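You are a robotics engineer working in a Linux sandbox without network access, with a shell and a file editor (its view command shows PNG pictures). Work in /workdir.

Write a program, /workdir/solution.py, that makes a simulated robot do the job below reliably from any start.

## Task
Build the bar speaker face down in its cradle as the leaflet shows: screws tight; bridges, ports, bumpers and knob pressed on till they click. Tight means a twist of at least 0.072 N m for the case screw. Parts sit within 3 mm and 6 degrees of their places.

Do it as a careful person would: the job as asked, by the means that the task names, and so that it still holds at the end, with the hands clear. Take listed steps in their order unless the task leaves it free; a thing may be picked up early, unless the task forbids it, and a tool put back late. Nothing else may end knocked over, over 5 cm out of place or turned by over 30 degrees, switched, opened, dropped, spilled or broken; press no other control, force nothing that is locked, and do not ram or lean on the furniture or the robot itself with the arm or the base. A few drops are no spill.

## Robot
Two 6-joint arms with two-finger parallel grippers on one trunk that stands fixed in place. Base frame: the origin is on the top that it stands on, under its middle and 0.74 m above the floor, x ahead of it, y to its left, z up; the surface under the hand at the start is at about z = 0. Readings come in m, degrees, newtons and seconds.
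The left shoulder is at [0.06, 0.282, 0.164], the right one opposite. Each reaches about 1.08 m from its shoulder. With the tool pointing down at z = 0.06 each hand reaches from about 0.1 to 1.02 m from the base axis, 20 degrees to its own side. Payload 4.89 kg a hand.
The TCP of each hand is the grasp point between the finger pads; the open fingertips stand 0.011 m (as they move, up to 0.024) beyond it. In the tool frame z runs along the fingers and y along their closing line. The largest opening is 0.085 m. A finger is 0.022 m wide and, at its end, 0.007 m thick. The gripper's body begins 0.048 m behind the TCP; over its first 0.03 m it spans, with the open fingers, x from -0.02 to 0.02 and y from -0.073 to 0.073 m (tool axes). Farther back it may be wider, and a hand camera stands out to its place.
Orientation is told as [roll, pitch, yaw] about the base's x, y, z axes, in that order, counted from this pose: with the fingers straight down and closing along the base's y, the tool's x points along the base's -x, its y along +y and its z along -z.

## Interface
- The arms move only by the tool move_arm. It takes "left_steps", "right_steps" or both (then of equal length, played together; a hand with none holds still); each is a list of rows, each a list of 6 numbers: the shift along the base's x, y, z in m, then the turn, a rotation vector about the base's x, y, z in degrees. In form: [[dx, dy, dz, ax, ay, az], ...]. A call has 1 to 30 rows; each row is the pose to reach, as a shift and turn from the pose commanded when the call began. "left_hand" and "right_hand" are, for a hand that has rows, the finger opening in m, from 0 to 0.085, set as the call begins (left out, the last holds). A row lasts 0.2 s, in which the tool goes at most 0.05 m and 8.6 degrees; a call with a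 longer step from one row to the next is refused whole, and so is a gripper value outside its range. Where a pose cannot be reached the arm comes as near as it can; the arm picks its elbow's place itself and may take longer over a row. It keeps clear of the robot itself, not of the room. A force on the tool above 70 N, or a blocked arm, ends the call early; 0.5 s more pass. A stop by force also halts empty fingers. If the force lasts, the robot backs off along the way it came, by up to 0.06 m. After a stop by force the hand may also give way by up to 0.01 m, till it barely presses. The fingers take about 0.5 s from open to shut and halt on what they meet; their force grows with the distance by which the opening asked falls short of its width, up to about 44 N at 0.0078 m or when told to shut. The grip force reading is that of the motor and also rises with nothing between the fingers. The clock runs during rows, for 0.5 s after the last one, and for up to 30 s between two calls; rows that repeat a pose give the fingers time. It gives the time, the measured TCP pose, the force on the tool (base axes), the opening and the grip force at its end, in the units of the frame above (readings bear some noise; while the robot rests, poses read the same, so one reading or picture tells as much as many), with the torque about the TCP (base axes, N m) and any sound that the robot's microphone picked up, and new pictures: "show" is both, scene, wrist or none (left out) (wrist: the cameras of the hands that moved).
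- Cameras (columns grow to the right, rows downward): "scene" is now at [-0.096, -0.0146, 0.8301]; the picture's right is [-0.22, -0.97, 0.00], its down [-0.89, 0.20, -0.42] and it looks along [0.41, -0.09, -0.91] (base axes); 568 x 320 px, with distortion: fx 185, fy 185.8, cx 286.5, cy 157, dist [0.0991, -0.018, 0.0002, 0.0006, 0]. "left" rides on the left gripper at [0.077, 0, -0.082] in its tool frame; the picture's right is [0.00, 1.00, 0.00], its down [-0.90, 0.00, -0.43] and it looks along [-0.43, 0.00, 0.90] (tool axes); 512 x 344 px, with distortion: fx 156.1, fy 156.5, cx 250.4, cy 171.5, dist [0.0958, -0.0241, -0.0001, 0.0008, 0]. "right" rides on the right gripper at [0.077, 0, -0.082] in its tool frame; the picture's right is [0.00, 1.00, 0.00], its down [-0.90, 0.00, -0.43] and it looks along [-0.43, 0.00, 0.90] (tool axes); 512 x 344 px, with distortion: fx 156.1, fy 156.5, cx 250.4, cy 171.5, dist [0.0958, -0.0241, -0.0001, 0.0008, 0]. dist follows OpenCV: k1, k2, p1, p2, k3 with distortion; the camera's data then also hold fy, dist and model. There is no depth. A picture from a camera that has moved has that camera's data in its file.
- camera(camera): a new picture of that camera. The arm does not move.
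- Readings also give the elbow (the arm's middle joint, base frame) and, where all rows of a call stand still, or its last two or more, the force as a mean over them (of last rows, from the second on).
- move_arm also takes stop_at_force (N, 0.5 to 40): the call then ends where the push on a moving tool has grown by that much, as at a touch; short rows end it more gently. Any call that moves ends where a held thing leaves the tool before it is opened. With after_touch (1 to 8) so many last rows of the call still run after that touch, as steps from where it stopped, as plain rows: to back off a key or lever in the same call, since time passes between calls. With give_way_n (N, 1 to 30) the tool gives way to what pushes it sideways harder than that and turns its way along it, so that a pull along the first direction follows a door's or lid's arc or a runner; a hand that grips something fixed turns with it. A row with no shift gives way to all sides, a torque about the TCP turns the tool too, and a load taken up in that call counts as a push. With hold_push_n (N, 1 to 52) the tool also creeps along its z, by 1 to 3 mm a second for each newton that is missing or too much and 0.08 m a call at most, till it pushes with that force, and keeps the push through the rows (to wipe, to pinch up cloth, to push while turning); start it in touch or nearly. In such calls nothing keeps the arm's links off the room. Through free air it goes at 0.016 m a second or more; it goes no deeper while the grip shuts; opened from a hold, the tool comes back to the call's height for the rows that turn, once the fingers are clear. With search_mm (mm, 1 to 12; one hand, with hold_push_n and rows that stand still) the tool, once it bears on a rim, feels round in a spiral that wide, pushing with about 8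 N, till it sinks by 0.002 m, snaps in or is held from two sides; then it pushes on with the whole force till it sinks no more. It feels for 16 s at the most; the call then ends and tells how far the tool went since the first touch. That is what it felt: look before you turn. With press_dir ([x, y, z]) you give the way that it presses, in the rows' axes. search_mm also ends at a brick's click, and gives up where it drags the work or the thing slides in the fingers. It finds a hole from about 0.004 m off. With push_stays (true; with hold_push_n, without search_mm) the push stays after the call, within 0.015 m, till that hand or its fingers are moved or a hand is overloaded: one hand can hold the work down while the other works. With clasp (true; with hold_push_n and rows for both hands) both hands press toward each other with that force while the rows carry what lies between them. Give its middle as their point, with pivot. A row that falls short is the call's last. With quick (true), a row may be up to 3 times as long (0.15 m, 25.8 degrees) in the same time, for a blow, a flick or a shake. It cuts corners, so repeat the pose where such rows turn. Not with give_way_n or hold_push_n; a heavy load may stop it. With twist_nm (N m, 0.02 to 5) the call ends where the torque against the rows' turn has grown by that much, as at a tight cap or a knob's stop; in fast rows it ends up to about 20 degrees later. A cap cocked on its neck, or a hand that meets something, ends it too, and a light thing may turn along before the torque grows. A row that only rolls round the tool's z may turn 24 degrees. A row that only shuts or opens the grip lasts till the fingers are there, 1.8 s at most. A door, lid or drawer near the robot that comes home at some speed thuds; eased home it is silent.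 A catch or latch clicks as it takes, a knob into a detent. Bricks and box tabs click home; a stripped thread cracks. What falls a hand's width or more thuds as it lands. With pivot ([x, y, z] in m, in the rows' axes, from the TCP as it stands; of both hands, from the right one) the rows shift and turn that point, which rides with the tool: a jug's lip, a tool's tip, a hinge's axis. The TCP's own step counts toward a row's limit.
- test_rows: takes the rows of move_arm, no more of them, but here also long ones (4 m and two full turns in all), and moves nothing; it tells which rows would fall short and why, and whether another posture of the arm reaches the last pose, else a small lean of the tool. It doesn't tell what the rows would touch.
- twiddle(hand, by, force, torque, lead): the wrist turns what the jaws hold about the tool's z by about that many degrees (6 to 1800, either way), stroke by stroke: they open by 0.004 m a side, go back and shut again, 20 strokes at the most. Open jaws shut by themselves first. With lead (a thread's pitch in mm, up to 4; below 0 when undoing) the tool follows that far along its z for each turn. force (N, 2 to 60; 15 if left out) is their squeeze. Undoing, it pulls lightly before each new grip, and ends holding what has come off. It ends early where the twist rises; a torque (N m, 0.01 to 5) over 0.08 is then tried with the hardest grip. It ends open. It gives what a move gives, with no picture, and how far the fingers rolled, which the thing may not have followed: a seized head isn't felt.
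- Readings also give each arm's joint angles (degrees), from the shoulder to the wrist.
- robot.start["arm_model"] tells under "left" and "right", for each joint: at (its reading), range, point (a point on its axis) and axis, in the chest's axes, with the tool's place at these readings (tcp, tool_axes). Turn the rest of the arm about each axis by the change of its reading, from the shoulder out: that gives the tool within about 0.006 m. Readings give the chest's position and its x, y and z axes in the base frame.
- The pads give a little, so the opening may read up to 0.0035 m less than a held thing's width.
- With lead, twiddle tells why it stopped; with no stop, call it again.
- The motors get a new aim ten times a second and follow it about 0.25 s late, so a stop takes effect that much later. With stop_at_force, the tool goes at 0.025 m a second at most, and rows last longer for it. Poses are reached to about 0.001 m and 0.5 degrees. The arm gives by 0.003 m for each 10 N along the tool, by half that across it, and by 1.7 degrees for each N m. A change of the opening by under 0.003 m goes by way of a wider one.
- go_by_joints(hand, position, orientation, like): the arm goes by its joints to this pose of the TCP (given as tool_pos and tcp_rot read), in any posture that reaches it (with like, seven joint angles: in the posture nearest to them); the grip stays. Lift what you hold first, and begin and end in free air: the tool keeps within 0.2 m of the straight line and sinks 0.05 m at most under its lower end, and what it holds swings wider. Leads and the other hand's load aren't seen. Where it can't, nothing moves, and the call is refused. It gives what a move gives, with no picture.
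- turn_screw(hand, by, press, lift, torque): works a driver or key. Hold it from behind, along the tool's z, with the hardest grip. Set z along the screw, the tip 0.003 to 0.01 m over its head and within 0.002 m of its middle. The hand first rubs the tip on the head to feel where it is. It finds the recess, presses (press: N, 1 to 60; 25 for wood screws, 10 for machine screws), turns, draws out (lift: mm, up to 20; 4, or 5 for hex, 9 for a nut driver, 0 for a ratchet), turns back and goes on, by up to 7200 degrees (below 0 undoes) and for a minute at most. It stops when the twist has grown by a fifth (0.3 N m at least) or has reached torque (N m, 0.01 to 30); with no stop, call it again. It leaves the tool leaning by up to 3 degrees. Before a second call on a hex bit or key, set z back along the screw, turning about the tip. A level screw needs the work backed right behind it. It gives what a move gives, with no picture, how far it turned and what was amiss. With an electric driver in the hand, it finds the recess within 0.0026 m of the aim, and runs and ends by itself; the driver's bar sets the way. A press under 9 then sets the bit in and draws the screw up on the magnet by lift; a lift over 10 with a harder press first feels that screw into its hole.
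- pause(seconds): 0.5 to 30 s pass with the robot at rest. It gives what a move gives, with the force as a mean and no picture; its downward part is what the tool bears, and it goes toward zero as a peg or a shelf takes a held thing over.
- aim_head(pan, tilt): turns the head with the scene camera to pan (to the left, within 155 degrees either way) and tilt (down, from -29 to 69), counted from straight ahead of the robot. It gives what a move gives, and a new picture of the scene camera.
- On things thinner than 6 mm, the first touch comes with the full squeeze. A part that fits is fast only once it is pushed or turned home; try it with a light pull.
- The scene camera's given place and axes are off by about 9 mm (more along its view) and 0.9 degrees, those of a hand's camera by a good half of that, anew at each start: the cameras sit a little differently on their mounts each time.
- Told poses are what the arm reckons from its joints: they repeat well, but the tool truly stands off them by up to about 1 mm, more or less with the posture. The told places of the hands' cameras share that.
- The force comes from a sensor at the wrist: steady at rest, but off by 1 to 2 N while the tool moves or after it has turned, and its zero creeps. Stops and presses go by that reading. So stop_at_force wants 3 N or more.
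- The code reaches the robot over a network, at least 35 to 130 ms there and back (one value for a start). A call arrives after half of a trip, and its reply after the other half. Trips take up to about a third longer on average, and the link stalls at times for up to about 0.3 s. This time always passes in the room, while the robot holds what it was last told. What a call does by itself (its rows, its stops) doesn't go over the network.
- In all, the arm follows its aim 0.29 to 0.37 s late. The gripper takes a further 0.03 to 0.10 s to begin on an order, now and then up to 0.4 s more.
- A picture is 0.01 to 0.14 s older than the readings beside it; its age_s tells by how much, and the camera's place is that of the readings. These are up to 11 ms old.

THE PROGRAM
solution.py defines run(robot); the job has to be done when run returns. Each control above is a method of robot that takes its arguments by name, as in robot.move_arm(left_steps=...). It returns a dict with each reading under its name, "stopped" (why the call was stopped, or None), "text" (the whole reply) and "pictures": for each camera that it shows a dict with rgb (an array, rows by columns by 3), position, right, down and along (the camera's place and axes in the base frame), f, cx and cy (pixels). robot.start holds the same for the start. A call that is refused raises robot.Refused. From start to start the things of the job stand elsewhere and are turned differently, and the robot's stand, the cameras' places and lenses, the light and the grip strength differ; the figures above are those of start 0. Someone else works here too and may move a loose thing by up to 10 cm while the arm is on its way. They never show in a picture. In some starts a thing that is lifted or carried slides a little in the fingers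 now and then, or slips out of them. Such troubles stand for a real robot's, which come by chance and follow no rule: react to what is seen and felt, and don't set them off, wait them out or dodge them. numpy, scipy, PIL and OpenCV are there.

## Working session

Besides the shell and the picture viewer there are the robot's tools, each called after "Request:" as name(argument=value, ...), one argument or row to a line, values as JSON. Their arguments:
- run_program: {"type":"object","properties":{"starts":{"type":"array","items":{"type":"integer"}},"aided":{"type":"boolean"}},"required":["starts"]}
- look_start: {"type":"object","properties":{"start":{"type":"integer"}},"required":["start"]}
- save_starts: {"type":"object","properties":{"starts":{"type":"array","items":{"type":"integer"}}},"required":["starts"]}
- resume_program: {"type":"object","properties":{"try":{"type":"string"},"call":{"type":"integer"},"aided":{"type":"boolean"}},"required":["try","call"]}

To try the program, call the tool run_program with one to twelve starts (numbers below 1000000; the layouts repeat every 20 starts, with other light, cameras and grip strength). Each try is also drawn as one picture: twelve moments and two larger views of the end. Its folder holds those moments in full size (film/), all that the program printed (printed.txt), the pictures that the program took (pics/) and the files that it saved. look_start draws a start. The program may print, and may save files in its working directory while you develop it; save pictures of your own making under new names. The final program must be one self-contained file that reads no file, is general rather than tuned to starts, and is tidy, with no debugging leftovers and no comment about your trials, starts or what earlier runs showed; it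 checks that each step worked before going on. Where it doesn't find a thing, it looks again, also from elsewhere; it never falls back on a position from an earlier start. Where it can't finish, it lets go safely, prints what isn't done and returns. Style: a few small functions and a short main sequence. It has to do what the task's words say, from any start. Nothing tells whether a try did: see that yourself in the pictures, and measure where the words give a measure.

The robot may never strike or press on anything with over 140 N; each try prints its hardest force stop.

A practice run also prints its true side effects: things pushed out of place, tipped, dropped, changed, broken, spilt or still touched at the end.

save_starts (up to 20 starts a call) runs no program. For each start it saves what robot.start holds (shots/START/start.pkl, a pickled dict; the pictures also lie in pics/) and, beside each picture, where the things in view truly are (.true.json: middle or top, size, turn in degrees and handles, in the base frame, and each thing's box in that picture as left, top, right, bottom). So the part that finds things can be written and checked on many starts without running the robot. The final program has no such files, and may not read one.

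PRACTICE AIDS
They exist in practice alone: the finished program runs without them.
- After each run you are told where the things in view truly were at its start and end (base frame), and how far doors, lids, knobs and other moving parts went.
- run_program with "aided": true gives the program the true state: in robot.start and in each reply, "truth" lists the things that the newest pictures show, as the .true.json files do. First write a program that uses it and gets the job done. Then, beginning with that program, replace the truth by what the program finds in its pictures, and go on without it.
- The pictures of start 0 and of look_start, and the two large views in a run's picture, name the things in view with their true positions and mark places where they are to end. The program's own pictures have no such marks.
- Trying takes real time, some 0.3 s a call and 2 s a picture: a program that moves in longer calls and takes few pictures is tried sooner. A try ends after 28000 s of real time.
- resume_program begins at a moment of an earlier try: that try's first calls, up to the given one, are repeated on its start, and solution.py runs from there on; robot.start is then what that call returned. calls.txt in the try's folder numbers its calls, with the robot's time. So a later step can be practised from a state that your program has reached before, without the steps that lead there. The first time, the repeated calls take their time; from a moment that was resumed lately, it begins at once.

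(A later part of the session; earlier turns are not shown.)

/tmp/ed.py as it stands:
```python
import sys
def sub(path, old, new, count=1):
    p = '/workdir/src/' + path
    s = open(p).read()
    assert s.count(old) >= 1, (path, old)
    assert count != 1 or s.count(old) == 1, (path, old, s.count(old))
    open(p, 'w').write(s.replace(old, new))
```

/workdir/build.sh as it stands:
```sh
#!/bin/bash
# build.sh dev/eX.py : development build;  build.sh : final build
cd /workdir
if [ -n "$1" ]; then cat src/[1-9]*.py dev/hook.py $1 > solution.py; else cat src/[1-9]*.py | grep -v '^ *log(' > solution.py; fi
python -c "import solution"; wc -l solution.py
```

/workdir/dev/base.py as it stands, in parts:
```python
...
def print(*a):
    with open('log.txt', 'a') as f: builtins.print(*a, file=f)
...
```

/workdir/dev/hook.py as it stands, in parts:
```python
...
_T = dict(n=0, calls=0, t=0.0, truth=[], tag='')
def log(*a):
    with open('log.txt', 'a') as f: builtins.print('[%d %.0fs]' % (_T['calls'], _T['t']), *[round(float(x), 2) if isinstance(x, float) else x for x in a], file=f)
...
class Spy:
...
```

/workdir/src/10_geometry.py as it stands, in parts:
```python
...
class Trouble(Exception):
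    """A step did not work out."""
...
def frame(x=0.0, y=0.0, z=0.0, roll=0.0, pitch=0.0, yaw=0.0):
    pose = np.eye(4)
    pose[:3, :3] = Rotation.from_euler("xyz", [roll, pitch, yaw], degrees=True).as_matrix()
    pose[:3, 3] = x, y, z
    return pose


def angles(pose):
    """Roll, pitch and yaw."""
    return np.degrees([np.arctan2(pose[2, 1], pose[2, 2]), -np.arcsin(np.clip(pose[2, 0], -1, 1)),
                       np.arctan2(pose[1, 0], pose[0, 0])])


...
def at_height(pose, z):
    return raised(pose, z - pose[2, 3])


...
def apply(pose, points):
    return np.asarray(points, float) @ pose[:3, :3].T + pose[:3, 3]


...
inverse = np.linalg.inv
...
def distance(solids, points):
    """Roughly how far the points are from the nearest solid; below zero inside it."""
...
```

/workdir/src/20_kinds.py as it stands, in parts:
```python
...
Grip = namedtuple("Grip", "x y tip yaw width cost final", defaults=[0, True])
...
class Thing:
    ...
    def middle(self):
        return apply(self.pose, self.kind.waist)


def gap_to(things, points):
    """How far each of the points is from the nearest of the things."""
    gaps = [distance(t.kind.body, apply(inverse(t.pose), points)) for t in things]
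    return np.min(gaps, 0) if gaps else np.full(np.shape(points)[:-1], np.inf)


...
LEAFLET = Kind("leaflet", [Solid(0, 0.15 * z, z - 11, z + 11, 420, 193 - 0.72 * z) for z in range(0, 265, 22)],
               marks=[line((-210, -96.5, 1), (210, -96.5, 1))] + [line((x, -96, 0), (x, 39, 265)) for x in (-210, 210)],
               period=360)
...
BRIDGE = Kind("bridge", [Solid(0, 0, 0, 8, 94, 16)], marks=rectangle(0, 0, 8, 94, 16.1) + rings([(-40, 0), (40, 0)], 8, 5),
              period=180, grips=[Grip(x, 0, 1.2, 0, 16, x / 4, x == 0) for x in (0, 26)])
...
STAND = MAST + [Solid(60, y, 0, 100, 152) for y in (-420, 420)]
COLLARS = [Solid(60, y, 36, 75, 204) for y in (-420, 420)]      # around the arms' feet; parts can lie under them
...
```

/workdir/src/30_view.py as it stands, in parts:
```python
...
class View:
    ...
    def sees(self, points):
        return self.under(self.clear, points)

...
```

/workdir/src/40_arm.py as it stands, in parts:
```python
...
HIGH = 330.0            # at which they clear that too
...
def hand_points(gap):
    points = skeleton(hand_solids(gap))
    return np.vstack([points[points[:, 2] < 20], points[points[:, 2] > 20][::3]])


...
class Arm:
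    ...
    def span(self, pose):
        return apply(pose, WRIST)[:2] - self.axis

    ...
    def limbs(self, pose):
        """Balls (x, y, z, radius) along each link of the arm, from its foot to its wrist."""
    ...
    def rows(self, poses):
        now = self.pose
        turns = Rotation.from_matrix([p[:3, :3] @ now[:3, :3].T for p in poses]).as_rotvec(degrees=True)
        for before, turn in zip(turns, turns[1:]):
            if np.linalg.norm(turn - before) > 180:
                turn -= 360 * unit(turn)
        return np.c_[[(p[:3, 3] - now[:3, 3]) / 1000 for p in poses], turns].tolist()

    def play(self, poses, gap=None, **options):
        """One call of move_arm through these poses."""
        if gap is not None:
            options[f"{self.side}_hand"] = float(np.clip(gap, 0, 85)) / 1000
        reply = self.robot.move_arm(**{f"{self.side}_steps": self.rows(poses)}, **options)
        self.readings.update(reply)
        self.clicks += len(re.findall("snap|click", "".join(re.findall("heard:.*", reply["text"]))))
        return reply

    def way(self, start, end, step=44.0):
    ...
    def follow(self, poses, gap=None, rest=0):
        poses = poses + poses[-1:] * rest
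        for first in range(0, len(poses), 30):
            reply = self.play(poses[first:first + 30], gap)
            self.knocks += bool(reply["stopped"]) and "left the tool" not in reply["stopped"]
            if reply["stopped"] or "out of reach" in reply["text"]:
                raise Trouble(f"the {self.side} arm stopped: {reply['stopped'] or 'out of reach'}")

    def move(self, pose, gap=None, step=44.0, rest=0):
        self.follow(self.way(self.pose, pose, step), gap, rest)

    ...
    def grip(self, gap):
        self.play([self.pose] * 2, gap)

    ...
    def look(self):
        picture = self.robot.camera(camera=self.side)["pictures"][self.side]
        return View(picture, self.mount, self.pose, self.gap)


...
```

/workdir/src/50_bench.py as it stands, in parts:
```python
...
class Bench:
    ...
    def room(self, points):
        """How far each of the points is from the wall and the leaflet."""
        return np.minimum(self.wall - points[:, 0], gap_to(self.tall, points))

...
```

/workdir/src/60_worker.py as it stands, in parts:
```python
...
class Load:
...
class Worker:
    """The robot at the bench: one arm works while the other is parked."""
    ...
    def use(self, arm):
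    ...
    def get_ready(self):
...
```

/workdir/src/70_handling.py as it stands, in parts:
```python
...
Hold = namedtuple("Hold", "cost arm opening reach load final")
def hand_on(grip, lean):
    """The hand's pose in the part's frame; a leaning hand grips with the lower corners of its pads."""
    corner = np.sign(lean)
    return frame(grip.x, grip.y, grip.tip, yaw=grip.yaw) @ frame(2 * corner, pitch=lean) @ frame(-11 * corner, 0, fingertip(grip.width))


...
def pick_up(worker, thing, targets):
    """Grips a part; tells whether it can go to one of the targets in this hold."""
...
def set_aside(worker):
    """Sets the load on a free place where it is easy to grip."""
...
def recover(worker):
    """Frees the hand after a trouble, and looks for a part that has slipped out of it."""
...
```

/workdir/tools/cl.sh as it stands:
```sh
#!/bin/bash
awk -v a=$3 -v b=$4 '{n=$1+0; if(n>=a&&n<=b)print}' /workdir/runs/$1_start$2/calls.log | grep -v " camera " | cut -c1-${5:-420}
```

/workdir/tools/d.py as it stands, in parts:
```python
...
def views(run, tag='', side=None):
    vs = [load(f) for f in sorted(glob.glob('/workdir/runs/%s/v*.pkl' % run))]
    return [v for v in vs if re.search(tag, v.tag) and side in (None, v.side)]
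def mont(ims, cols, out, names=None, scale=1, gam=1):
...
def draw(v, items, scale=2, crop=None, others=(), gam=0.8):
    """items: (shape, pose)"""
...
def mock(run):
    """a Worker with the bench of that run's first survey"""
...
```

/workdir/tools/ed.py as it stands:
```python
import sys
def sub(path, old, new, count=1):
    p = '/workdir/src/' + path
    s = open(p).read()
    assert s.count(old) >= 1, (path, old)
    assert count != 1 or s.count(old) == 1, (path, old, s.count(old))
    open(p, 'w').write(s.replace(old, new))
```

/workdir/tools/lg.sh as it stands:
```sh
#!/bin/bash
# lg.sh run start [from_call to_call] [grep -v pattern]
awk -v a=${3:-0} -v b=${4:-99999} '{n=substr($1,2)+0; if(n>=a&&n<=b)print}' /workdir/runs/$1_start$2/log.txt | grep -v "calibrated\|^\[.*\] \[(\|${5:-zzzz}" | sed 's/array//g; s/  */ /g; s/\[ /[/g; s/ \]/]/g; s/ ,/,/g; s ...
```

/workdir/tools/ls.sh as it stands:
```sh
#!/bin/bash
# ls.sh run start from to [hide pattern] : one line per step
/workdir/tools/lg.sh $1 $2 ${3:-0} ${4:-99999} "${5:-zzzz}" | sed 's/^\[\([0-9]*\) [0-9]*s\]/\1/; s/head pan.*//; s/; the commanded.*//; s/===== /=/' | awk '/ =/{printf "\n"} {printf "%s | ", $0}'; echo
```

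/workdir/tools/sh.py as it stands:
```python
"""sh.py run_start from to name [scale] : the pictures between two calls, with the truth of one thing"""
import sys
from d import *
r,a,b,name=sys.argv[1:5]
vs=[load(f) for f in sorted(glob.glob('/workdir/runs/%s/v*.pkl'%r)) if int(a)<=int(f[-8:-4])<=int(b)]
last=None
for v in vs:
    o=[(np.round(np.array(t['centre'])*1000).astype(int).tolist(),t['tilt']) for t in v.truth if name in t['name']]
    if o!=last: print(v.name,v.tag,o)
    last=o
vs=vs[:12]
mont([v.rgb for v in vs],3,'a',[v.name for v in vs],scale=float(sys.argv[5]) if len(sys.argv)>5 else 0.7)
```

```bash
cd /workdir && tools/ls.sh 034 151 285 352; tools/cl.sh 034 151 318 334 330; cd tools; python sh.py 034_start151 318 350 bridge
```

```text
285 hold bridge [552. 295.] left cost 6.2 [-0. -62.] True | 286 seen bridge [-0.25 -0.88 -0.06] sup 1.00 | 288 seen bridge [0.07 0.4 -0.04] sup 1.00 | 292 gripped 16.1 17.0 | 293 in hand ([0.2 0.1 0.4 1.1 -0.1] 1.0) | 296 at seat ([0.2 0.2 0.9 1.7 0.1] 0.6) 16.1 -90.0 | 298 touch [0.08 -0.19 6.1] 0 | 299 press {} [0.48 -0.39 0.2] 1 | 305 top 0.6 1 | 307 NOTE done [(109 311 4 0) (291 131 50 0)] | 
307 =install bridge | 307 survey for bridge left 0 | 319 TRUE [('driver bridge' [109. 311. 4.] 0)] | 319 identify bridge [110. 310. 4.] 4 score 1.41 [108.6 310.2 4.] tilt 0 | 321 hold bridge [109. 310.] left cost 65.8 [60. -16.] False | 322 seen bridge [0. -0.02 0.03] sup 0.98 | 324 seen bridge [0.39 0.09 0.11] sup 1.00 | 328 gripped 9.9 0.0 | 329 MISSED | 350 TRUE [('driver bridge' [84. 339. 4.] 0)] | 350 identify bridge [95. 331. 23.] 4 score 1.22 [92.3 335.8 4.] tilt 0 | 350 TROUBLE the bridge is not where it was | 
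350 =install bridge | 350 TROUBLE the bridge is out of reach | 
350 =install bridge | 350 TROUBLE the bridge is out of reach | 
350 =install bridge | 350 TROUBLE the bridge is out of reach | 350 NOTE GAVE UP the bridge is out of reach [(84 339 4 0) (291 131 50 0)] | 
350 =install sound board | 352 hold sound board [371. 294.] left cost 2.9 [-0. 66.] True | 
318 478.7 l  travel<look_from {'steps': 9, 'hand': 0.085} [0.2137,0.2531,0.1001]|[-0.3,25.0,24.4]|F[-2.8,-5.9,1.6]|M[0.71,-0.52,-0.28]|gap0.0851|G0.1
320 478.7 l test_rows <genexpr><can_follow {'steps': 11} every row is in reach
321 482.8 l  travel<<genexpr> {'steps': 10, 'hand': 0.066} [0.2072,0.2996,0.1248]|[0.3,60.0,-16.3]|F[-3.6,-4.1,0.8]|mean force: [-3.3,-3.79,1.24]|M[0.15,-0.4,-0.6]|gap0.0665|G0.0
323 484.3 l  pick_up {'steps': 3} [0.2041,0.3014,0.0568]|[0.3,60.1,-16.2]|F[-3.3,-3.5,1.1]|M[0.1,-0.41,-0.5]|gap0.0665|G0.1
325 485.8 l  grip<pick_up {'steps': 2, 'hand': 0.0586} [0.2041,0.3014,0.0569]|[0.3,60.0,-16.2]|F[-3.4,-3.5,1.3]|mean force: [-3.24,-3.49,1.32]|M[0.11,-0.44,-0.51]|gap0.0591|G0.1
326 489.3 l  feel_down<pick_up {'steps': 14, 'stop_at_force': 6} [0.1557,0.3165,0.0269]|[-0.5,59.8,-16.4]|F[0.6,0.0,-0.1]|M[-0.01,0.06,0.01]|gap0.0591|G0.0
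327 490.9 l  feel_down<pick_up {'steps': 4, 'stop_at_force': 4} [0.1491,0.3181,0.0229]|[0.3,60.2,-15.7]|F[0.0,0.0,0.0]|M[0.01,-0.02,0.0]|gap0.0591|G0.1
328 492.4 l  grip<pick_up {'steps': 2, 'hand': 0.009} [0.1491,0.318,0.0229]|[0.3,60.2,-16.1]|F[-0.4,-0.1,-0.3]|mean force: [-0.16,-0.03,-0.21]|M[0.02,0.0,-0.02]|gap0.0099|G0.0
329 494.0 l  grip<pick_up {'steps': 2, 'hand': 0.0586} [0.1491,0.318,0.0229]|[0.3,60.2,-16.1]|F[-0.2,0.1,-0.1]|mean force: [-0.23,0.01,-0.29]|M[0.01,-0.02,0.02]|gap0.0589|G0.1
330 494.0 l test_rows <genexpr><can_follow {'steps': 12} every row is in reach
331 497.6 l  travel<look_from {'steps': 13, 'hand': 0.085} [0.2672,0.3247,0.1447]|[-0.1,25.1,24.2]|F[-0.3,-2.3,-0.4]|mean force: [0.0,-2.19,-0.44]|M[0.31,-0.06,-0.15]|gap0.0851|G0.0
333 497.6 l test_rows <genexpr><can_follow {'steps': 18} every row is in reach
334 502.5 l  travel<look_from {'steps': 20, 'hand': 0.085} [-0.0291,0.2773,0.1446]|[0.2,24.9,-110.8]|F[1.7,3.4,-0.7]|mean force: [1.12,3.67,-0.75]|M[-0.29,0.23,0.0]|gap0.0851|G0.1
v0319 look_from [([109, 311, 4], 0), ([291, 131, 50], 0)]
v0332 look_from [([84, 339, 4], 0), ([291, 131, 50], 0)]
```

View /workdir/v/a.png

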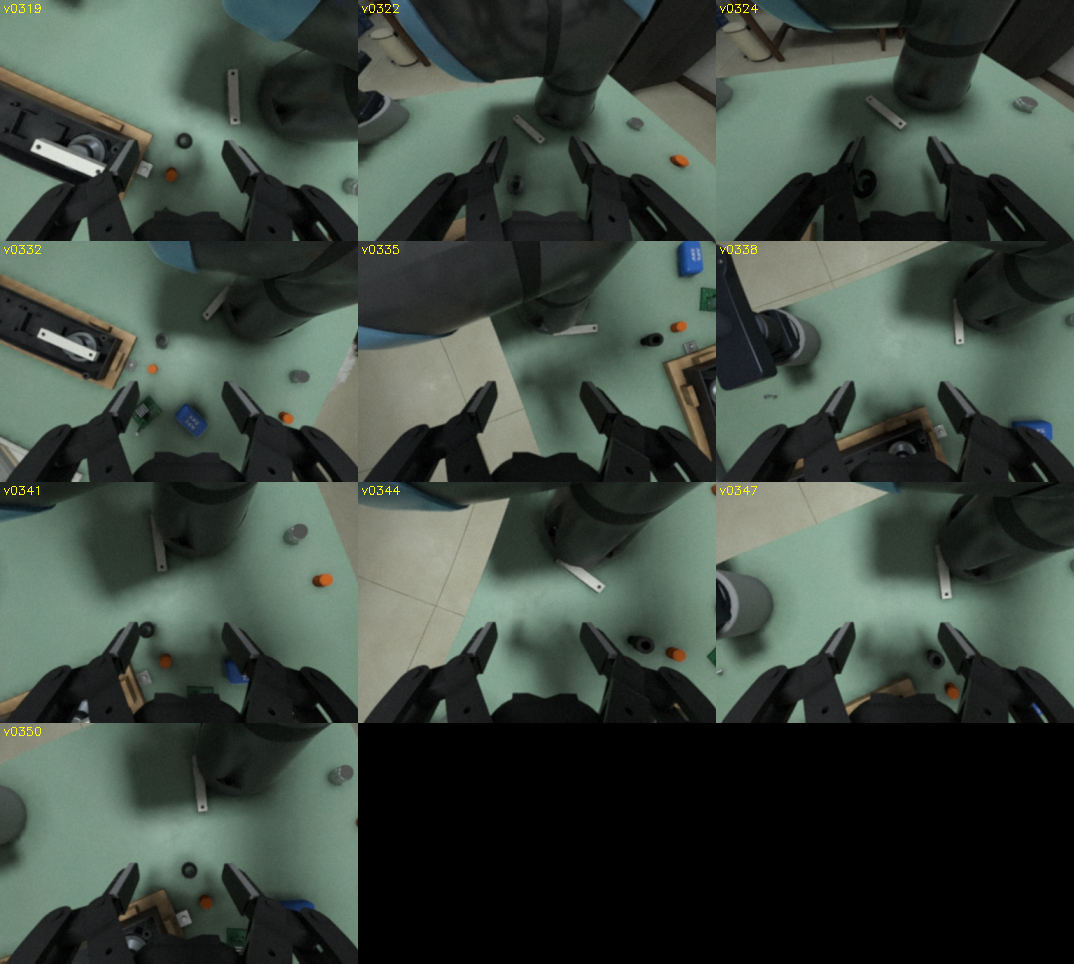

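```bash
cd /workdir && cat tools/t13.py; ls dev; cat dev/e25.py 2>/dev/null | head -60; cat dev/e26.py
```

```text
from d import *
def show(w, t, n=2):
    t0 = time.time(); hs = list(itertools.islice(best_first(w, t, holds_for(w, t, [])), n))
    if not hs: print(t.kind.name, t.pose[:2, 3].round(), 'NONE')
    for h in hs:
        p = t.pose @ h.reach; room = w.room_over(h.arm, p, replace(h.load, pose=inverse(h.reach), width=h.opening))
        print(t.kind.name, t.pose[:2, 3].round(), angles(t.pose)[2].round(), h.arm.side, '%.1f' % h.cost, angles(p)[1:].round(), 'open %.0f room %.0f' % (h.opening, room), 'clear %.0f' % distance(hand_solids(h.opening), apply(inverse(p), w.bench.obstacles(t.pose))).min(), '%.1fs' % (time.time() - t0))
if __name__ == '__main__':
  for r, k, p in [(130, BUMPER, (60, 314, 0)), (131, BRIDGE, (109, 311, -151)), (136, PORT, (13, 296, 0)), (137, MESH, (54, 62, 0))]:
    w = mock('033_start%d' % r); t = Thing(k, frame(*p[:2], yaw=p[2])); w.bench.loose = [x for x in w.bench.loose if apart(x.pose, t.pose) > 60] + [t]; w.bench.bare[:] = True
    show(w, t, 3)
  for k, r in [(BUMPER, 104), (KNOB, 108), (PORT, 108), (SCREW, 100), (MESH, 122), (DRIVER, 122), (BOARD, 128), (CELL, 116), (BRIDGE, 112)]:
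    for yaw in ([0] if not k.period else [0, 45, 90] if k.period == 180 else [0, 90, 180, 270]):
        t = Thing(k, frame(60 + r + (k.period == 180) * (90 - yaw) / 5, 420, yaw=yaw)); w.bench.loose = [t]; show(w, t, 1)
base.py
cal0.pkl
cal10.pkl
cal8.pkl
e1.py
e10.py
e11.py
e12.py
e13.py
e14.py
e15.py
e16.py
e17.py
e18.py
e19.py
e2.py
e20.py
e21.py
e22.py
e23.py
e24.py
e25.py
e26.py
e27.py
e3.py
e4.py
e5.py
e6.py
e7.py
e8.py
e9.py
hook.py
x0.pkl

def run(robot):
    try:
        worker = Worker(robot); rng = np.random.default_rng(1); out = []
        for arm in worker.arms:
            for pose in (at_height(arm.pose, HIGH), at_height(arm.hub, HIGH), arm.parked): arm.move(pose)
        for arm, gap, n in [(worker.arms[1], 30, 900), (worker.arms[1], 85, 700), (worker.arms[0], 30, 700), (worker.arms[0], 85, 500)]:
            arm.move(arm.hub); arm.grip(gap); k = 0
            while k < n:
                c = np.array([(60, 420.), (0, 0)][int(rng.random() < 0.4)])
                b = rng.uniform(-150, 90) if c[1] else rng.uniform(-100, 100); u = np.array([np.cos(np.radians(b)), np.sin(np.radians(b))])
                z = rng.choice([28, 35, 45, 75, 100, 125, 145, 200]); pitch = rng.choice([-25, -18, 0, 0, 20, 32, 45, 60]); yaw = rng.uniform(-180, 180)
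                line = [frame(*(c + u * r), z, 0, pitch, yaw) for r in np.linspace(260 if c[1] else 220, 70 if c[1] else 30, 20)]
                line = list(itertools.takewhile(arm.in_range, line))
                if len(line) < 6: continue
                way = arm.way(arm.pose, at_height(line[0], 200)); pre = way[::-(len(way) // 9 + 1)][::-1]
                txt = robot.test_rows(**{f"{arm.side}_steps": arm.rows(pre + line)})["text"]
                out.append((arm.side, gap, len(pre), np.array(line), txt)); k += 1
            arm.move(arm.parked)
        pickle.dump(out, open('probe.pk', 'wb'))
    except Exception: log('CRASH', traceback.format_exc())

def run(robot):
    try:
        worker = Worker(Spy(robot)); worker.get_ready(); b = worker.bench
        b.take_in(worker.survey(CLOSER_SURVEY[:5]))
        for t in [t for t in b.loose if distance(STAND, t.middle) < 62]:
            try:
                log('===== near', t.kind.name, t.middle, t.sure)
                if not t.sure:
                    if not worker.look_for(t.kind, [], t.middle, 10): continue
                    t = b.loose[0]
                pick_up(worker, t, []); set_aside(worker)
            except Trouble as e: log('TROUBLE', e); recover(worker)
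        worker.use(None)
    except Exception: log('CRASH', traceback.format_exc())
```

```bash
cd /workdir && cat > dev/e28.py <<'EOF'

def run(robot):
    try:
        worker = Worker(robot)
        for arm in worker.arms:
            for pose in (at_height(arm.pose, HIGH), at_height(arm.hub, HIGH), arm.parked): arm.move(pose)
        for arm in worker.arms[::-1]:
          arm.move(arm.hub); arm.grip(26)
          for b, end in [(-66, 0), (-66, 180), (0, 0), (0, 180)]:
            for x, lean in itertools.product((26, 38), (45, 60, 68)):
              res = []
              for skew in (0, 15):
                ds = np.arange(150, 88, -3.)
                sk = -skew if end == 0 else skew
                line = [frame(60, 420, yaw=b) @ frame(d, yaw=90 + end) @ frame(x, yaw=sk) @ hand_on(Grip(0, 0, 1.2, 0, 16), lean) for d in ds]
                way = arm.way(arm.pose, at_height(line[0], 200)); pre = way[::-(len(way) // 8 + 1)][::-1]
                txt = robot.test_rows(**{f"{arm.side}_steps": arm.rows(pre + line)})["text"]
                m = re.search(r'\d+', txt)
                mine = [d for d, p in zip(ds, line) if distance(STAND + COLLARS, apply(p, hand_points(26))).min() > 4]
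                k = int(m.group()) - 2 - len(pre) if m else len(ds) - 1
                res.append((ds[k] if k >= 0 else 999, min(mine, default=999), round(np.linalg.norm(arm.span(line[10])))))
              log(arm.side, b, end, x, lean, res, txt[-70:] if (x, lean) == (38, 60) else '')
          arm.move(arm.parked)
    except Exception: log('CRASH', traceback.format_exc())
EOF
./build.sh dev/e28.py
```

```text
1754 solution.py
```

Request:
run_program(
  starts=[151],
  aided=true,
)

```text
start 151: the program ran to its end; ended at 43 s after 108 calls; force stops 0; side effects: none; picture: runs/035_start151/film.png
truly, at the start (base frame, m): front housing middle [0.448, 0.007, 0.022], turned -91.0 degrees; steel mesh disc middle [0.519, 0.447, 0.003], turned 163.0 degrees; bar driver middle [0.109, 0.189, 0.012], turned 22.0 degrees; steel mesh disc middle [0.46, 0.28, 0.003], turned 101.0 degrees; bar driver middle [0.248, 0.416, 0.012], turned -89.0 degrees; blue cell pack middle [0.34, 0.389, 0.01], turned 73.0 degrees; sound board middle [0.371, 0.294, 0.024], turned 66.0 degrees; rear shell middle [0.318, -0.284, 0.019], turned 1.0 degrees; driver bridge middle [0.109, 0.311, 0.004], turned -151.0 degrees; driver bridge middle [0.552, 0.294, 0.004], turned 116.0 degrees; case screw middle [0.253, -0.2, 0.01], turned 12.0 degrees; bass port middle [0.212, 0.263, 0.011], turned -116.0 degrees; rubber bumper middle [0.277, 0.268, 0.006], turned -78.0 degrees; bass port middle [0.439, 0.42, 0.011], turned -86.0 degrees; rubber bumper middle [0.252, 0.563, 0.006], turned -4.0 degrees; ribbed knob middle [0.165, 0.549, 0.008], turned -58.0 degrees
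truly, at the end (base frame, m): front housing middle [0.448, 0.007, 0.022], turned -91.0 degrees; steel mesh disc middle [0.519, 0.447, 0.003], turned 163.0 degrees; bar driver middle [0.109, 0.189, 0.012], turned 22.0 degrees; steel mesh disc middle [0.46, 0.28, 0.003], turned 101.0 degrees; bar driver middle [0.248, 0.416, 0.012], turned -89.0 degrees; blue cell pack middle [0.34, 0.389, 0.01], turned 73.0 degrees; sound board middle [0.371, 0.294, 0.024], turned 66.0 degrees; rear shell middle [0.318, -0.284, 0.019], turned 1.0 degrees; driver bridge middle [0.109, 0.311, 0.004], turned -151.0 degrees; driver bridge middle [0.552, 0.294, 0.004], turned 116.0 degrees; bass port middle [0.212, 0.263, 0.011], turned -116.0 degrees; rubber bumper middle [0.277, 0.268, 0.006], turned -78.0 degrees; bass port middle [0.439, 0.42, 0.011], turned -86.0 degrees; rubber bumper middle [0.252, 0.563, 0.006], turned -4.0 degrees; medium coil middle [0.28, -0.875, 0.011], turned -90.0 degrees; large coil middle [0.28, -0.95, 0.014], turned -90.0 degrees
```

```bash
cd /workdir && cut -c8- runs/035_start151/log.txt | sed 's/\.0//g'
```

```text
left -66 0 26 45 [(999, 999, 241), (999, 141, 262)] 
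left -66 0 26 60 [(999, 150, 280), (999, 123, 304)] 
left -66 0 26 68 [(999, 144, 296), (999, 117, 320)] 
left -66 0 38 45 [(999, 999, 251), (999, 132, 272)] 
left -66 0 38 60 [(999, 138, 291), (999, 114, 313)] 1 m and 3 degrees; no clear posture reaches the last pose from here)
left -66 0 38 68 [(999, 129, 307), (999, 108, 330)] 
left -66 180 26 45 [(999, 999, 241), (120, 141, 262)] 
left -66 180 26 60 [(129, 150, 280), (111, 123, 304)] 
left -66 180 26 68 [(126, 144, 296), (105, 117, 320)] 
left -66 180 38 45 [(138, 999, 251), (114, 132, 272)] 
left -66 180 38 60 [(120, 138, 291), (102, 114, 313)] 3 m and 0 degrees; no clear posture reaches the last pose from here)
left -66 180 38 68 [(114, 129, 307), (96, 108, 330)] 
left 0 0 26 45 [(999, 999, 241), (999, 141, 262)] 
left 0 0 26 60 [(999, 150, 280), (999, 123, 304)] 
left 0 0 26 68 [(999, 144, 296), (999, 117, 320)] 
left 0 0 38 45 [(999, 999, 251), (999, 132, 272)] 
left 0 0 38 60 [(999, 138, 291), (999, 114, 313)] 8 m and 4 degrees; no clear posture reaches the last pose from here)
left 0 0 38 68 [(999, 129, 307), (999, 108, 330)] 
left 0 180 26 45 [(999, 999, 241), (117, 141, 262)] 
left 0 180 26 60 [(123, 150, 280), (108, 123, 304)] 
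left 0 180 26 68 [(120, 144, 296), (105, 117, 320)] 
left 0 180 38 45 [(138, 999, 251), (111, 132, 272)] 
left 0 180 38 60 [(117, 138, 291), (99, 114, 313)] 6 m and 0 degrees; no clear posture reaches the last pose from here)
left 0 180 38 68 [(114, 129, 307), (93, 108, 330)] 
right -66 0 26 45 [(132, 999, 850), (114, 141, 810)] 
right -66 0 26 60 [(999, 150, 879), (105, 123, 831)] 
right -66 0 26 68 [(999, 144, 891), (93, 117, 840)] 
right -66 0 38 45 [(114, 999, 857), (105, 132, 818)] 
right -66 0 38 60 [(999, 138, 887), (90, 114, 840)] every row is in reach
right -66 0 38 68 [(999, 129, 899), (90, 108, 849)] 
right -66 180 26 45 [(135, 999, 661), (999, 141, 616)] 
right -66 180 26 60 [(126, 150, 653), (999, 123, 596)] 
right -66 180 26 68 [(999, 144, 651), (999, 117, 589)] 
right -66 180 38 45 [(129, 999, 659), (999, 132, 614)] 
right -66 180 38 60 [(999, 138, 652), (999, 114, 595)]  m and 32 degrees; no clear posture reaches the last pose from here)
right -66 180 38 68 [(999, 129, 650), (999, 108, 588)] 
right 0 0 26 45 [(999, 999, 1055), (999, 141, 1056)] 
right 0 0 26 60 [(999, 150, 1100), (999, 123, 1100)] 
right 0 0 26 68 [(999, 144, 1117), (999, 117, 1118)] 
right 0 0 38 45 [(999, 999, 1067), (999, 132, 1067)] 
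right 0 0 38 60 [(999, 138, 1112), (999, 114, 1112)]  m and 12 degrees; no clear posture reaches the last pose from here)
right 0 0 38 68 [(999, 129, 1129), (999, 108, 1129)] 
right 0 180 26 45 [(999, 999, 643), (999, 141, 659)] 
right 0 180 26 60 [(999, 150, 599), (999, 123, 621)] 
right 0 180 26 68 [(999, 144, 582), (999, 117, 606)] 
right 0 180 38 45 [(126, 999, 631), (111, 132, 648)] 
right 0 180 38 60 [(117, 138, 587), (99, 114, 609)] 5 m and 0 degrees; no clear posture reaches the last pose from here)
right 0 180 38 68 [(114, 129, 570), (93, 108, 595)] 
```

```bash
cd /workdir && cat > tools/p.py <<'EOF'
from ed import sub
sub('40_arm.py', '''        reply = self.robot.move_arm(**{f"{self.side}_steps": self.rows(poses)}, **options)
''', '''        try:
            reply = self.robot.move_arm(**{f"{self.side}_steps": self.rows(poses)}, **options)
        except self.robot.Refused as refusal:
            raise Trouble(f"a move was refused: {refusal}") from refusal
''')
sub('40_arm.py', '''        for first in range(0, len(poses), 30):
            reply = self.play(poses[first:first + 30], gap)
''', '''        for first in range(0, len(poses), 29):
            reply = self.play(poses[max(0, first - 1):first + 29], gap)
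''')
EOF
cd tools && python p.py; cd ..; cat > dev/e29.py <<'EOF'

_holds = holds_for
def run(robot):
    global holds_for
    try:
        worker = Worker(Spy(robot)); worker.get_ready(); b = worker.bench
        def truth(t): return [((np.array(o['centre']) * 1000).round(), o['tilt'], o.get('turn', o.get('yaw'))) for o in _T['truth'] if 'bridge' in o['name'] and np.linalg.norm(np.array(o['centre']) * 1000 - t.middle) < 120]
        t = max((t for t in b.loose if t.kind is BRIDGE), key=lambda t: distance(STAND, t.middle))
        pick_up(worker, t, []); set_aside(worker)
        for x, lean, skew in [(38, 60, 0), (38, 60, 15), (38, 60, -15), (38, 60, 22), (32, 60, 15), (32, 60, -22), (26, 60, 15), (26, 60, -22), (26, 60, 30), (38, 45, 15), (38, 45, -22), (26, 45, 22), (26, 45, -30), (26, 32, 30), (26, 45, 45), (26, 32, -45), (0, 32, 45), (0, 45, -45), (0, 60, 45)]:
            def holds_for(worker, thing, targets):
                grip = Grip(x, 0, 1.2, 0, 16); hand = hand_on(grip, lean)
                opening = (grip.width + 22 * abs(np.sin(np.radians(skew)))) / np.cos(np.radians(skew)) + 14
                for turn in (0, 180):
                    yield Hold(0, worker.arm, opening, frame(yaw=turn) @ frame(grip.x, yaw=skew) @ frame(-grip.x) @ hand, Load(BRIDGE, inverse(hand), 16, thing.pose, 0), False)
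            t = b.loose[0]
            if t.kind is not BRIDGE: log('GONE'); break
            try:
                log('===== try', x, lean, skew)
                pick_up(worker, t, []); set_aside(worker); worker.arm.look(); log('NOTE', b.loose[0].middle.round(), angles(b.loose[0].pose)[2].round(), truth(b.loose[0]))
            except Trouble as e: log('TROUBLE', e); recover(worker)
        worker.use(None)
    except Exception: log('CRASH', traceback.format_exc())
EOF
./build.sh dev/e29.py
```

```text
1756 solution.py
```

Request:
run_program(
  starts=[151],
  aided=true,
)

```text
start 151: the program ran to its end; ended at 789 s after 560 calls; force stops 0; side effects: none; picture: runs/036_start151/film.png
truly, at the start (base frame, m): front housing middle [0.448, 0.007, 0.022], turned -91.0 degrees; steel mesh disc middle [0.519, 0.447, 0.003], turned 163.0 degrees; bar driver middle [0.109, 0.189, 0.012], turned 22.0 degrees; steel mesh disc middle [0.46, 0.28, 0.003], turned 101.0 degrees; bar driver middle [0.248, 0.416, 0.012], turned -89.0 degrees; blue cell pack middle [0.34, 0.389, 0.01], turned 73.0 degrees; sound board middle [0.371, 0.294, 0.024], turned 66.0 degrees; rear shell middle [0.318, -0.284, 0.019], turned 1.0 degrees; driver bridge middle [0.109, 0.311, 0.004], turned -151.0 degrees; driver bridge middle [0.552, 0.294, 0.004], turned 116.0 degrees; case screw middle [0.253, -0.2, 0.01], turned 12.0 degrees; bass port middle [0.212, 0.263, 0.011], turned -116.0 degrees; rubber bumper middle [0.277, 0.268, 0.006], turned -78.0 degrees; bass port middle [0.439, 0.42, 0.011], turned -86.0 degrees; rubber bumper middle [0.252, 0.563, 0.006], turned -4.0 degrees; ribbed knob middle [0.165, 0.549, 0.008], turned -58.0 degrees
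truly, at the end (base frame, m): front housing middle [0.448, 0.007, 0.022], turned -91.0 degrees; steel mesh disc middle [0.519, 0.447, 0.003], turned 163.0 degrees; bar driver middle [0.109, 0.189, 0.012], turned 22.0 degrees; steel mesh disc middle [0.505, 0.305, 0.003], turned 131.0 degrees; bar driver middle [0.248, 0.416, 0.012], turned -89.0 degrees; blue cell pack middle [0.339, 0.39, 0.01], turned 71.0 degrees; sound board middle [0.36, 0.284, 0.024], turned 54.0 degrees; rear shell middle [0.318, -0.284, 0.019], turned 1.0 degrees; driver bridge middle [0.109, 0.311, 0.004], turned -151.0 degrees; driver bridge middle [0.446, 0.346, 0.007], turned 147.0 degrees; bass port middle [0.212, 0.263, 0.011], turned -116.0 degrees; rubber bumper middle [0.277, 0.268, 0.006], turned -78.0 degrees; bass port middle [0.439, 0.42, 0.011], turned -86.0 degrees; rubber bumper middle [0.252, 0.563, 0.006], turned -4.0 degrees; medium coil middle [0.28, -0.875, 0.011], turned -90.0 degrees; large coil middle [0.28, -0.95, 0.014], turned -90.0 degrees
```

```bash
cd /workdir && tools/ls.sh 036 151 0 9999 'seen|hold |set aside|calib|half'
```

```text
105 half front housing 1.05 [448. 7.21 0.] [0. -0. -91.14] | 105 half rear shell 1.18 [318.08 -283.52 0.] [0. -0. 1.41] | 107 hold bridge [552. 294.] left cost 25.8 [-0. -64.] False | 108 seen bridge [-0.06 -0.06 0.16] sup 1.00 | 110 seen bridge [0.06 -0.18 -0.09] sup 0.99 | 114 gripped 16.1 18.9 | 115 in hand ([-0.4 -0. 0.8 0.1 -0.1] 0.95) | 121 set aside [424. 348.] 0 | 
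121 =try 38 60 0 | 123 TROUBLE the left arm stopped: stopped in row 12 (left hand): the arm was blocked (hand on something outside) | 
123 =try 38 60 15 | 125 hold bridge [424. 348.] left cost 5.7 [60. 15.] False | 126 seen bridge [-0.22 -0.22 0.17] sup 1.00 | 128 seen bridge [0. 0.29 0.12] sup 1.00 | 132 gripped 16.3 18.3 | 133 in hand ([-0.5 1.4 -2.7 1. -6.] 0.92) | 139 set aside [424. 348.] 0 | 140 NOTE [424. 348. 4.] 30.0 [([421. 349. 4.] 0 -154.0)] | 
140 =try 38 60 -15 | 142 hold bridge [424. 348.] left cost 4.3 [60. 15.] False | 143 seen bridge [-3.21 1.39 -3.68] sup 1.00 | 145 seen bridge [0.2 -0.08 0.08] sup 1.00 | 149 gripped 16.3 17.8 | 150 in hand ([-0.9 -1.4 -1.7 1. 6.5] 0.93) | 156 set aside [424. 348.] 0 | 157 NOTE [424. 348. 4.] 30.0 [([424. 345. 5.] 1 -146.0)] | 
157 =try 38 60 22 | 159 hold bridge [424. 348.] left cost 70.4 [60. 52.] False | 160 seen bridge [-0.27 -3.75 3.96] sup 0.93 | 162 seen bridge [0.21 -0.07 -0.1] sup 0.91 | 166 gripped 16.3 17.7 | 167 in hand ([-0.1 1.3 -1.4 2.2 -6.3] 0.88) | 173 set aside [424. 348.] 0 | 174 NOTE [424. 348. 4.] 30.0 [([421. 350. 4.] 0 -154.0)] | 
174 =try 32 60 15 | 176 hold bridge [424. 348.] left cost 70.8 [60. 45.] False | 177 seen bridge [-2.35 1.82 -3.47] sup 1.00 | 179 seen bridge [0.11 -0.18 -0.02] sup 1.00 | 183 gripped 16.3 18.6 | 184 in hand ([-1.5 -0.7 -0.5 1.9 3.] 0.97) | 190 set aside [424. 348.] 0 | 191 NOTE [424. 348. 4.] 30.0 [([423. 346. 4.] 0 -149.0)] | 
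191 =try 32 60 -22 | 193 hold bridge [424. 348.] left cost 4.3 [60. 8.] False | 194 seen bridge [-1.08 -2.1 1.11] sup 1.00 | 196 seen bridge [0.14 0.22 -0.1] sup 1.00 | 200 gripped 16.1 19.2 | 201 in hand ([1. 0.1 0. 4. 0.6] 0.88) | 207 set aside [424. 348.] 0 | 208 NOTE [424. 348. 4.] 30.0 [([420. 346. 4.] 0 -150.0)] | 
208 =try 26 60 15 | 210 hold bridge [424. 348.] left cost 69.9 [60. 45.] False | 211 seen bridge [-3.48 -2.04 0.19] sup 0.99 | 213 seen bridge [-0.13 -0.3 0.03] sup 1.00 | 217 gripped 16.3 18.6 | 218 in hand ([0.1 -1. 0.3 -0.2 2.6] 0.83) | 224 set aside [424. 348.] 0 | 225 NOTE [424. 348. 4.] 30.0 [([425. 347. 4.] 0 -149.0)] | 
225 =try 26 60 -22 | 227 hold bridge [424. 348.] left cost 4.5 [60. 8.] False | 228 seen bridge [0.82 -0.97 1.36] sup 1.00 | 230 seen bridge [-0.12 -0.18 0.04] sup 1.00 | 234 gripped 16.1 19.0 | 235 in hand ([-1.3 0.2 -1.4 1.4 -0.4] 0.91) | 241 set aside [424. 348.] 0 | 242 NOTE [424. 348. 4.] 30.0 [([422. 347. 4.] 0 -151.0)] | 
242 =try 26 60 30 | 246 hold bridge [424. 348.] left cost 10.8 [60. -120.] False | 247 seen bridge [-1.82 -1.39 -0.63] sup 1.00 | 249 seen bridge [-0.44 0.1 0.05] sup 1.00 | 253 gripped 16.3 18.5 | 254 in hand ([1.7 0.8 0.7 4.6 -2.1] 0.87) | 257 TROUBLE the left arm stopped: stopped in row 14 (left hand): the held thing left the tool | 257 LOST bridge [423.97 348.19] [289.07 20.96 125.3] 8.7 | 282 TRUE [('driver bridge' [294. 125. 16.] 180)] | 282 identify bridge [294. 124. 23.] 4 score 0.95 [293.6 124.3 16.4] tilt 1 | 
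282 =try 38 45 15 | 284 hold bridge [294. 124.] left cost 4.2 [46. -75.] False | 285 seen bridge [-0.43 0.01 7.67] sup 1.00 | 287 seen bridge [0.24 0.18 0.18] sup 1.00 | 291 gripped 16.1 21.6 | 292 in hand ([-1.4 0.4 -0.7 -0.5 -1.9] 0.9) | 298 set aside [424. 348.] 0 | 299 NOTE [424. 349. 4.] 120.0 [([424. 347. 4.] 180 119.0)] | 
299 =try 38 45 -22 | 303 hold bridge [424. 349.] left cost 8.9 [45. -82.] False | 304 seen bridge [-0.02 -2.16 -1.24] sup 0.99 | 306 seen bridge [-0.02 0.05 -0.11] sup 0.98 | 310 gripped 16.1 20.6 | 311 in hand ([0.9 -0.4 2.1 4.8 1.1] 0.81) | 313 TROUBLE the left arm stopped: stopped in row 7 (left hand): the held thing left the tool | 313 LOST bridge [423.58 348.53] [439.07 309.16 124.9] 8.5 | 340 TRUE [('driver bridge' [438. 352. 4.] 180)] | 340 identify bridge [438. 353. 11.] 4 score 1.38 [438.7 352.8 4.] tilt 0 | 
340 =try 26 45 22 | 342 hold bridge [439. 353.] left cost 4.1 [45. -61.] False | 343 seen bridge [-0.18 -0.53 0.02] sup 0.99 | 345 seen bridge [-0.02 -0.1 -0.08] sup 0.98 | 349 gripped 16.3 19.7 | 350 in hand ([-0.1 0.7 -1.2 0.8 -3.1] 1.0) | 358 set aside [424. 348.] 0 | 359 NOTE [424. 348. 4.] 30.0 [([423. 348. 4.] 180 -152.0)] | 
359 =try 26 45 -30 | 361 hold bridge [424. 348.] left cost 3.9 [45. 0.] False | 362 seen bridge [-1.3 0.15 -2.3] sup 1.00 | 364 seen bridge [-0.36 0.21 -0.03] sup 1.00 | 368 gripped 16.3 18.9 | 369 in hand ([-0.8 0.5 -1.9 1.3 -1.6] 1.0) | 371 TROUBLE the left arm stopped: stopped in row 8 (left hand): the held thing left the tool | 371 LOST bridge [424.12 347.96] [457.47 363.86 124.8] 8.7 | 398 TRUE [('driver bridge' [427. 362. 4.] 180)] | 398 identify bridge [427. 362. 4.] 4 score 1.42 [427.7 362. 4.] tilt 0 | 
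398 =try 26 32 30 | 400 hold bridge [428. 362.] left cost 3.5 [32. 27.] False | 401 seen bridge [-0.14 -0.4 0.07] sup 1.00 | 403 seen bridge [0. -0.02 -0.06] sup 1.00 | 407 gripped 16.8 17.9 | 408 in hand ([-0.6 -1. -0.3 -1.6 -0.3] 0.42) | 414 set aside [424. 348.] 0 | 415 NOTE [424. 348. 4.] 120.0 [([421. 346. 4.] 180 -67.0)] | 
415 =try 26 45 45 | 417 hold bridge [424. 348.] left cost 75.2 [45. -15.] False | 418 seen bridge [-0.75 -0.98 -2.85] sup 0.64 | 420 seen bridge [-2.01 -1.05 -4.06] sup 1.00 | 424 gripped 16.1 17.6 | 425 in hand ([-0.6 -0.9 -0. 4.7 1.3] 0.4) | 431 set aside [424. 348.] 0 | 432 NOTE [424. 348. 4.] 30.0 [([412. 339. 4.] 180 32.0)] | 
432 =try 26 32 -45 | 434 hold bridge [424. 348.] left cost 3.8 [32. -15.] False | 435 seen bridge [-4.16 -3.7 2.02] sup 0.59 | 437 seen bridge [-0.46 -0.08 0.] sup 0.55 | 441 gripped 16.1 18.1 | 442 in hand ([-0.3 -0.5 0.1 -0. 1.3] 0.46) | 448 set aside [424. 348.] 0 | 449 NOTE [424. 348. 4.] 120.0 [([433. 335. 8.] 176 121.0)] | 
449 =try 0 32 45 | 451 hold bridge [424. 348.] left cost 3.6 [32. -15.] False | 452 seen bridge [0.94 -0.76 0.72] sup 0.40 | 454 seen bridge [0. 0.46 0.65] sup 0.47 | 458 gripped 20.5 28.6 | 459 MISSED | 485 identify bridge [416. 358. 11.] 4 score 1.27 [444.6 341.7 7.7] tilt 4 | 485 TROUBLE the bridge is not where it was | 
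485 =try 0 45 -45 | 487 hold bridge [445. 342.] left cost 3.0 [48. 103.] False | 488 seen bridge [-0.19 0.37 0.01] sup 1.00 | 490 seen bridge [0.03 -0.5 -0.13] sup 0.98 | 494 gripped 18.9 24.7 | 495 MISSED | 521 identify bridge [429. 374. 10.] 4 score 1.11 [443.9 346.2 7.3] tilt 4 | 521 TROUBLE the bridge is not where it was | 
521 =try 0 60 45 | 523 hold bridge [444. 346.] left cost 15.8 [56. -19.] False | 524 seen bridge [2.16 -4.87 -0.08] sup 0.94 | 526 seen bridge [0.09 0.08 0.23] sup 0.97 | 530 gripped 18.4 20.6 | 531 MISSED | 557 identify bridge [418. 362. 10.] 4 score 1.27 [445.8 346.1 7.4] tilt 3 | 557 TROUBLE the bridge is not where it was | 
```

```bash
cd /workdir && tools/cl.sh 036 151 119 126 700; grep -n "^12[1-5] " runs/036_start151/calls.txt | cut -c1-1500
```

```text
119 171.8 l  feel_down<set_aside {'steps': 5, 'stop_at_force': 4} [0.4246,0.3481,0.0256]|[-0.4,-0.3,0.2]|F[0.1,-0.3,0.5]|M[0.04,0.0,-0.01]|gap0.0161|G18.7|stopped in row 5 (left hand): TOUCH
120 173.2 l  grip<let_go {'steps': 2, 'hand': 0.02} [0.4246,0.3481,0.0256]|[-0.4,-0.3,0.2]|F[-0.2,-0.2,0.0]|mean force: [-0.16,-0.18,0.04]|M[0.03,-0.03,0.0]|gap0.02|G0.0
121 174.5 l  let_go<set_aside {'steps': 3} [0.4241,0.348,0.0706]|[-0.4,-0.3,0.2]|F[-0.2,0.0,-0.6]|M[-0.01,-0.02,0.0]|gap0.02|G0.1
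122 174.5 l test_rows <genexpr><can_follow {'steps': 12} every row is in reach
123 178.5 l  travel<<genexpr> {'steps': 12, 'hand': 0.066} [0.4681,0.3487,0.1261]|[-0.1,59.7,-0.1]|F[-0.8,0.6,-0.1]|mean force: [-1.71,0.98,1.99]|M[-0.1,-0.08,0.1]|gap0.0655|G0.1|the left wrist leant on something,up to 25 N|stops so far: 1|stopped in row 12 (left hand): the arm was blocked (hand on something outside); the commanded pose is now the measured one
124 178.5 l test_rows <genexpr><can_follow {'steps': 6} every row is in reach
125 180.4 l  travel<<genexpr> {'steps': 5, 'hand': 0.066} [0.4798,0.353,0.125]|[-0.1,60.2,15.0]|F[-1.5,0.2,0.1]|mean force: [-1.33,-0.03,0.17]|M[-0.09,-0.14,0.11]|gap0.0655|G0.1|stops so far: 1
121:121 174.5 s move_arm
122:122 174.6 s test_rows
123:123 178.5 s move_arm
124:124 178.7 s test_rows
125:125 180.4 s move_arm
```

```bash
cd /workdir/tools && cat > t14.py <<'EOF'
from d import *
w = mock('036_start151'); b = w.bench
print(b.wall, b.tall[0].pose[:3,3], angles(b.tall[0].pose))
arm = w.arms[1]; p = frame(468,349,126,0,60,0)
print(w.room(arm, p)); print(arm.limbs(p)[:, 0]); print(arm.limbs(p)[-1,-1])
L = arm.limbs(p).reshape(-1,4); g = gap_to(b.tall, L[:,:3]) - L[:,3]; print(g.reshape(-1,9).round())
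vs = [v for v in w.views if v.sees(b.tall[0].pose[:3,3] + (0,0,50))]
vs = vs + views('036_start151')[-1:]
mont([draw(v, [(LEAFLET, b.tall[0].pose)], 1) for v in vs[:9]], 3, 'a', scale=0.8)
EOF
python t14.py; ls ../runs/036_start151/film
```

```text
744.0 [630.98  19.66   0.  ] [  0.    -0.   -89.91]
21.42185228416588
[[ 60.   420.     0.    76.  ]
 [ 60.   420.   164.    86.  ]
 [ 75.91 265.82 164.    76.  ]
 [290.25 305.02 529.29  55.  ]
 [276.81 435.33 529.29  50.  ]
 [613.89 477.14 333.49  48.  ]
 [627.64 343.85 333.49  45.  ]]
[677.58 349.   247.    45.  ]
[[398. 397. 395. 394. 393. 392. 390. 389. 388.]
 [388. 387. 386. 386. 385. 384. 384. 383. 382.]
 [382. 358. 334. 310. 285. 284. 282. 283. 287.]
 [287. 288. 289. 289. 290. 290. 292. 295. 297.]
 [297. 266. 224. 194. 178. 183. 189. 194. 200.]
 [200. 183. 167. 151. 134. 118. 102.  85.  69.]
 [ 69.  70.  70.  71.  72.  72.  73.  74.  74.]]
00_0s.png
01_30s.png
02_72s.png
03_98s.png
04_145s.png
05_183s.png
06_259s.png
07_321s.png
08_443s.png
09_549s.png
10_718s.png
11_789s.png
```

View /workdir/runs/036_start151/film.png

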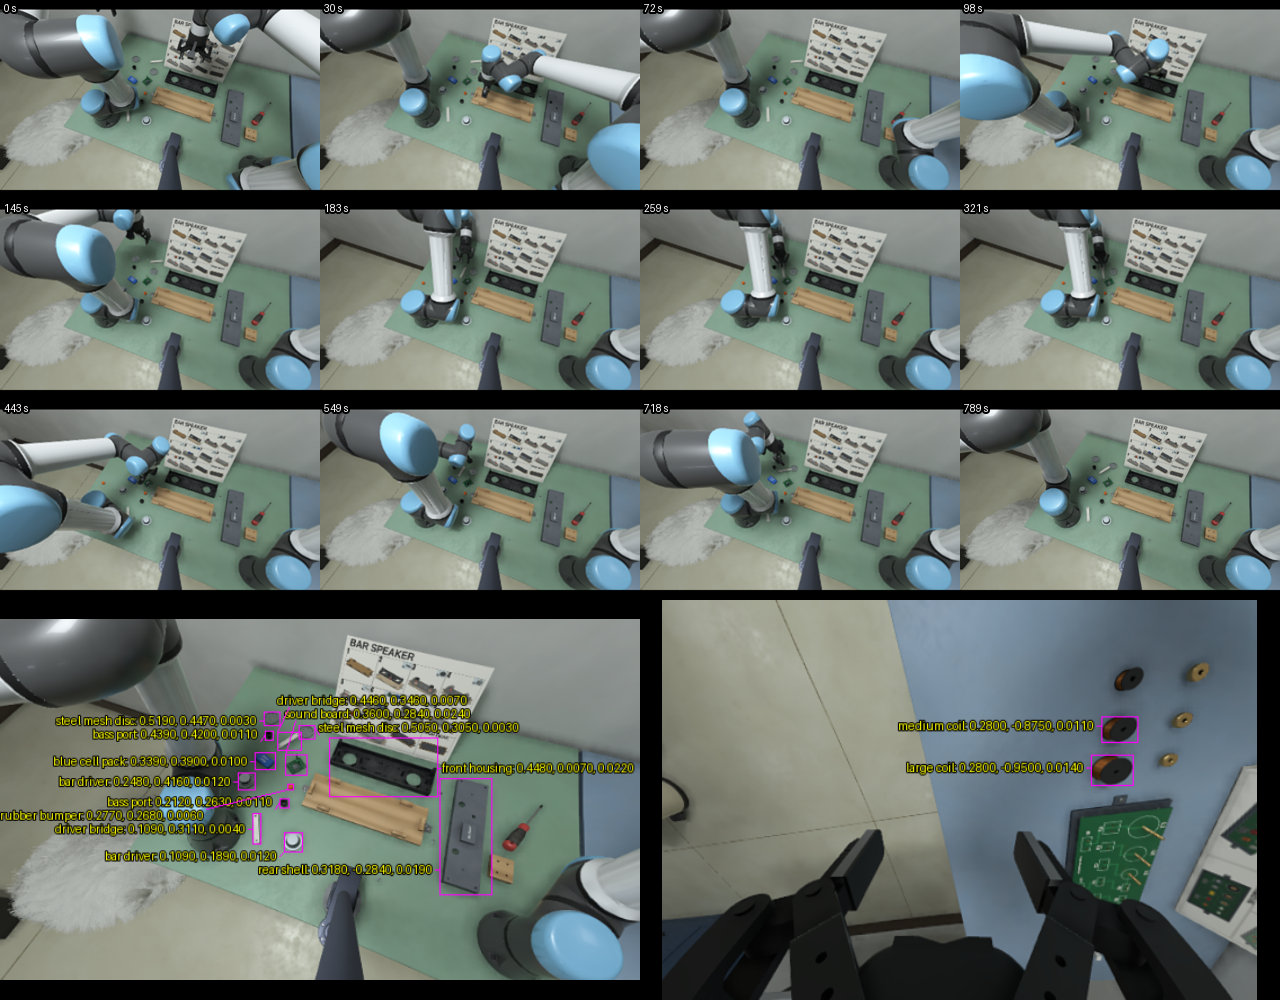

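```bash
cd /workdir && for f in runs/0{2,3}*/log.txt; do grep -A1 "held thing left" $f | grep LOST | sed "s#^#$(echo $f | cut -d/ -f2) #"; done | sed 's/_start/ /; s/ [0-9]*s\]//; s/LOST//' | cut -c1-110; cd tools; python - <<'EOF'
from d import *
vs = views('034_start151')[:30]
print({(tuple((np.array(t['centre'])*1000).round()), t['tilt']) for v in vs for t in v.truth if 'case screw' in t['name']})
EOF
```

```text
036 151 [257  bridge [423.97 348.19] [289.07  20.96 125.3 ] 8.7
036 151 [313  bridge [423.58 348.53] [439.07 309.16 124.9 ] 8.5
036 151 [371  bridge [424.12 347.96] [457.47 363.86 124.8 ] 8.7
{((np.float64(253.0), np.float64(-200.0), np.float64(10.0)), 0), ((np.float64(414.0), np.float64(-192.0), np.float64(10.0)), 0), ((np.float64(296.0), np.float64(-174.0), np.float64(14.0)), 0), ((np.float64(89.0), np.float64(-79.0), np.float64(10.0)), 0)}
```

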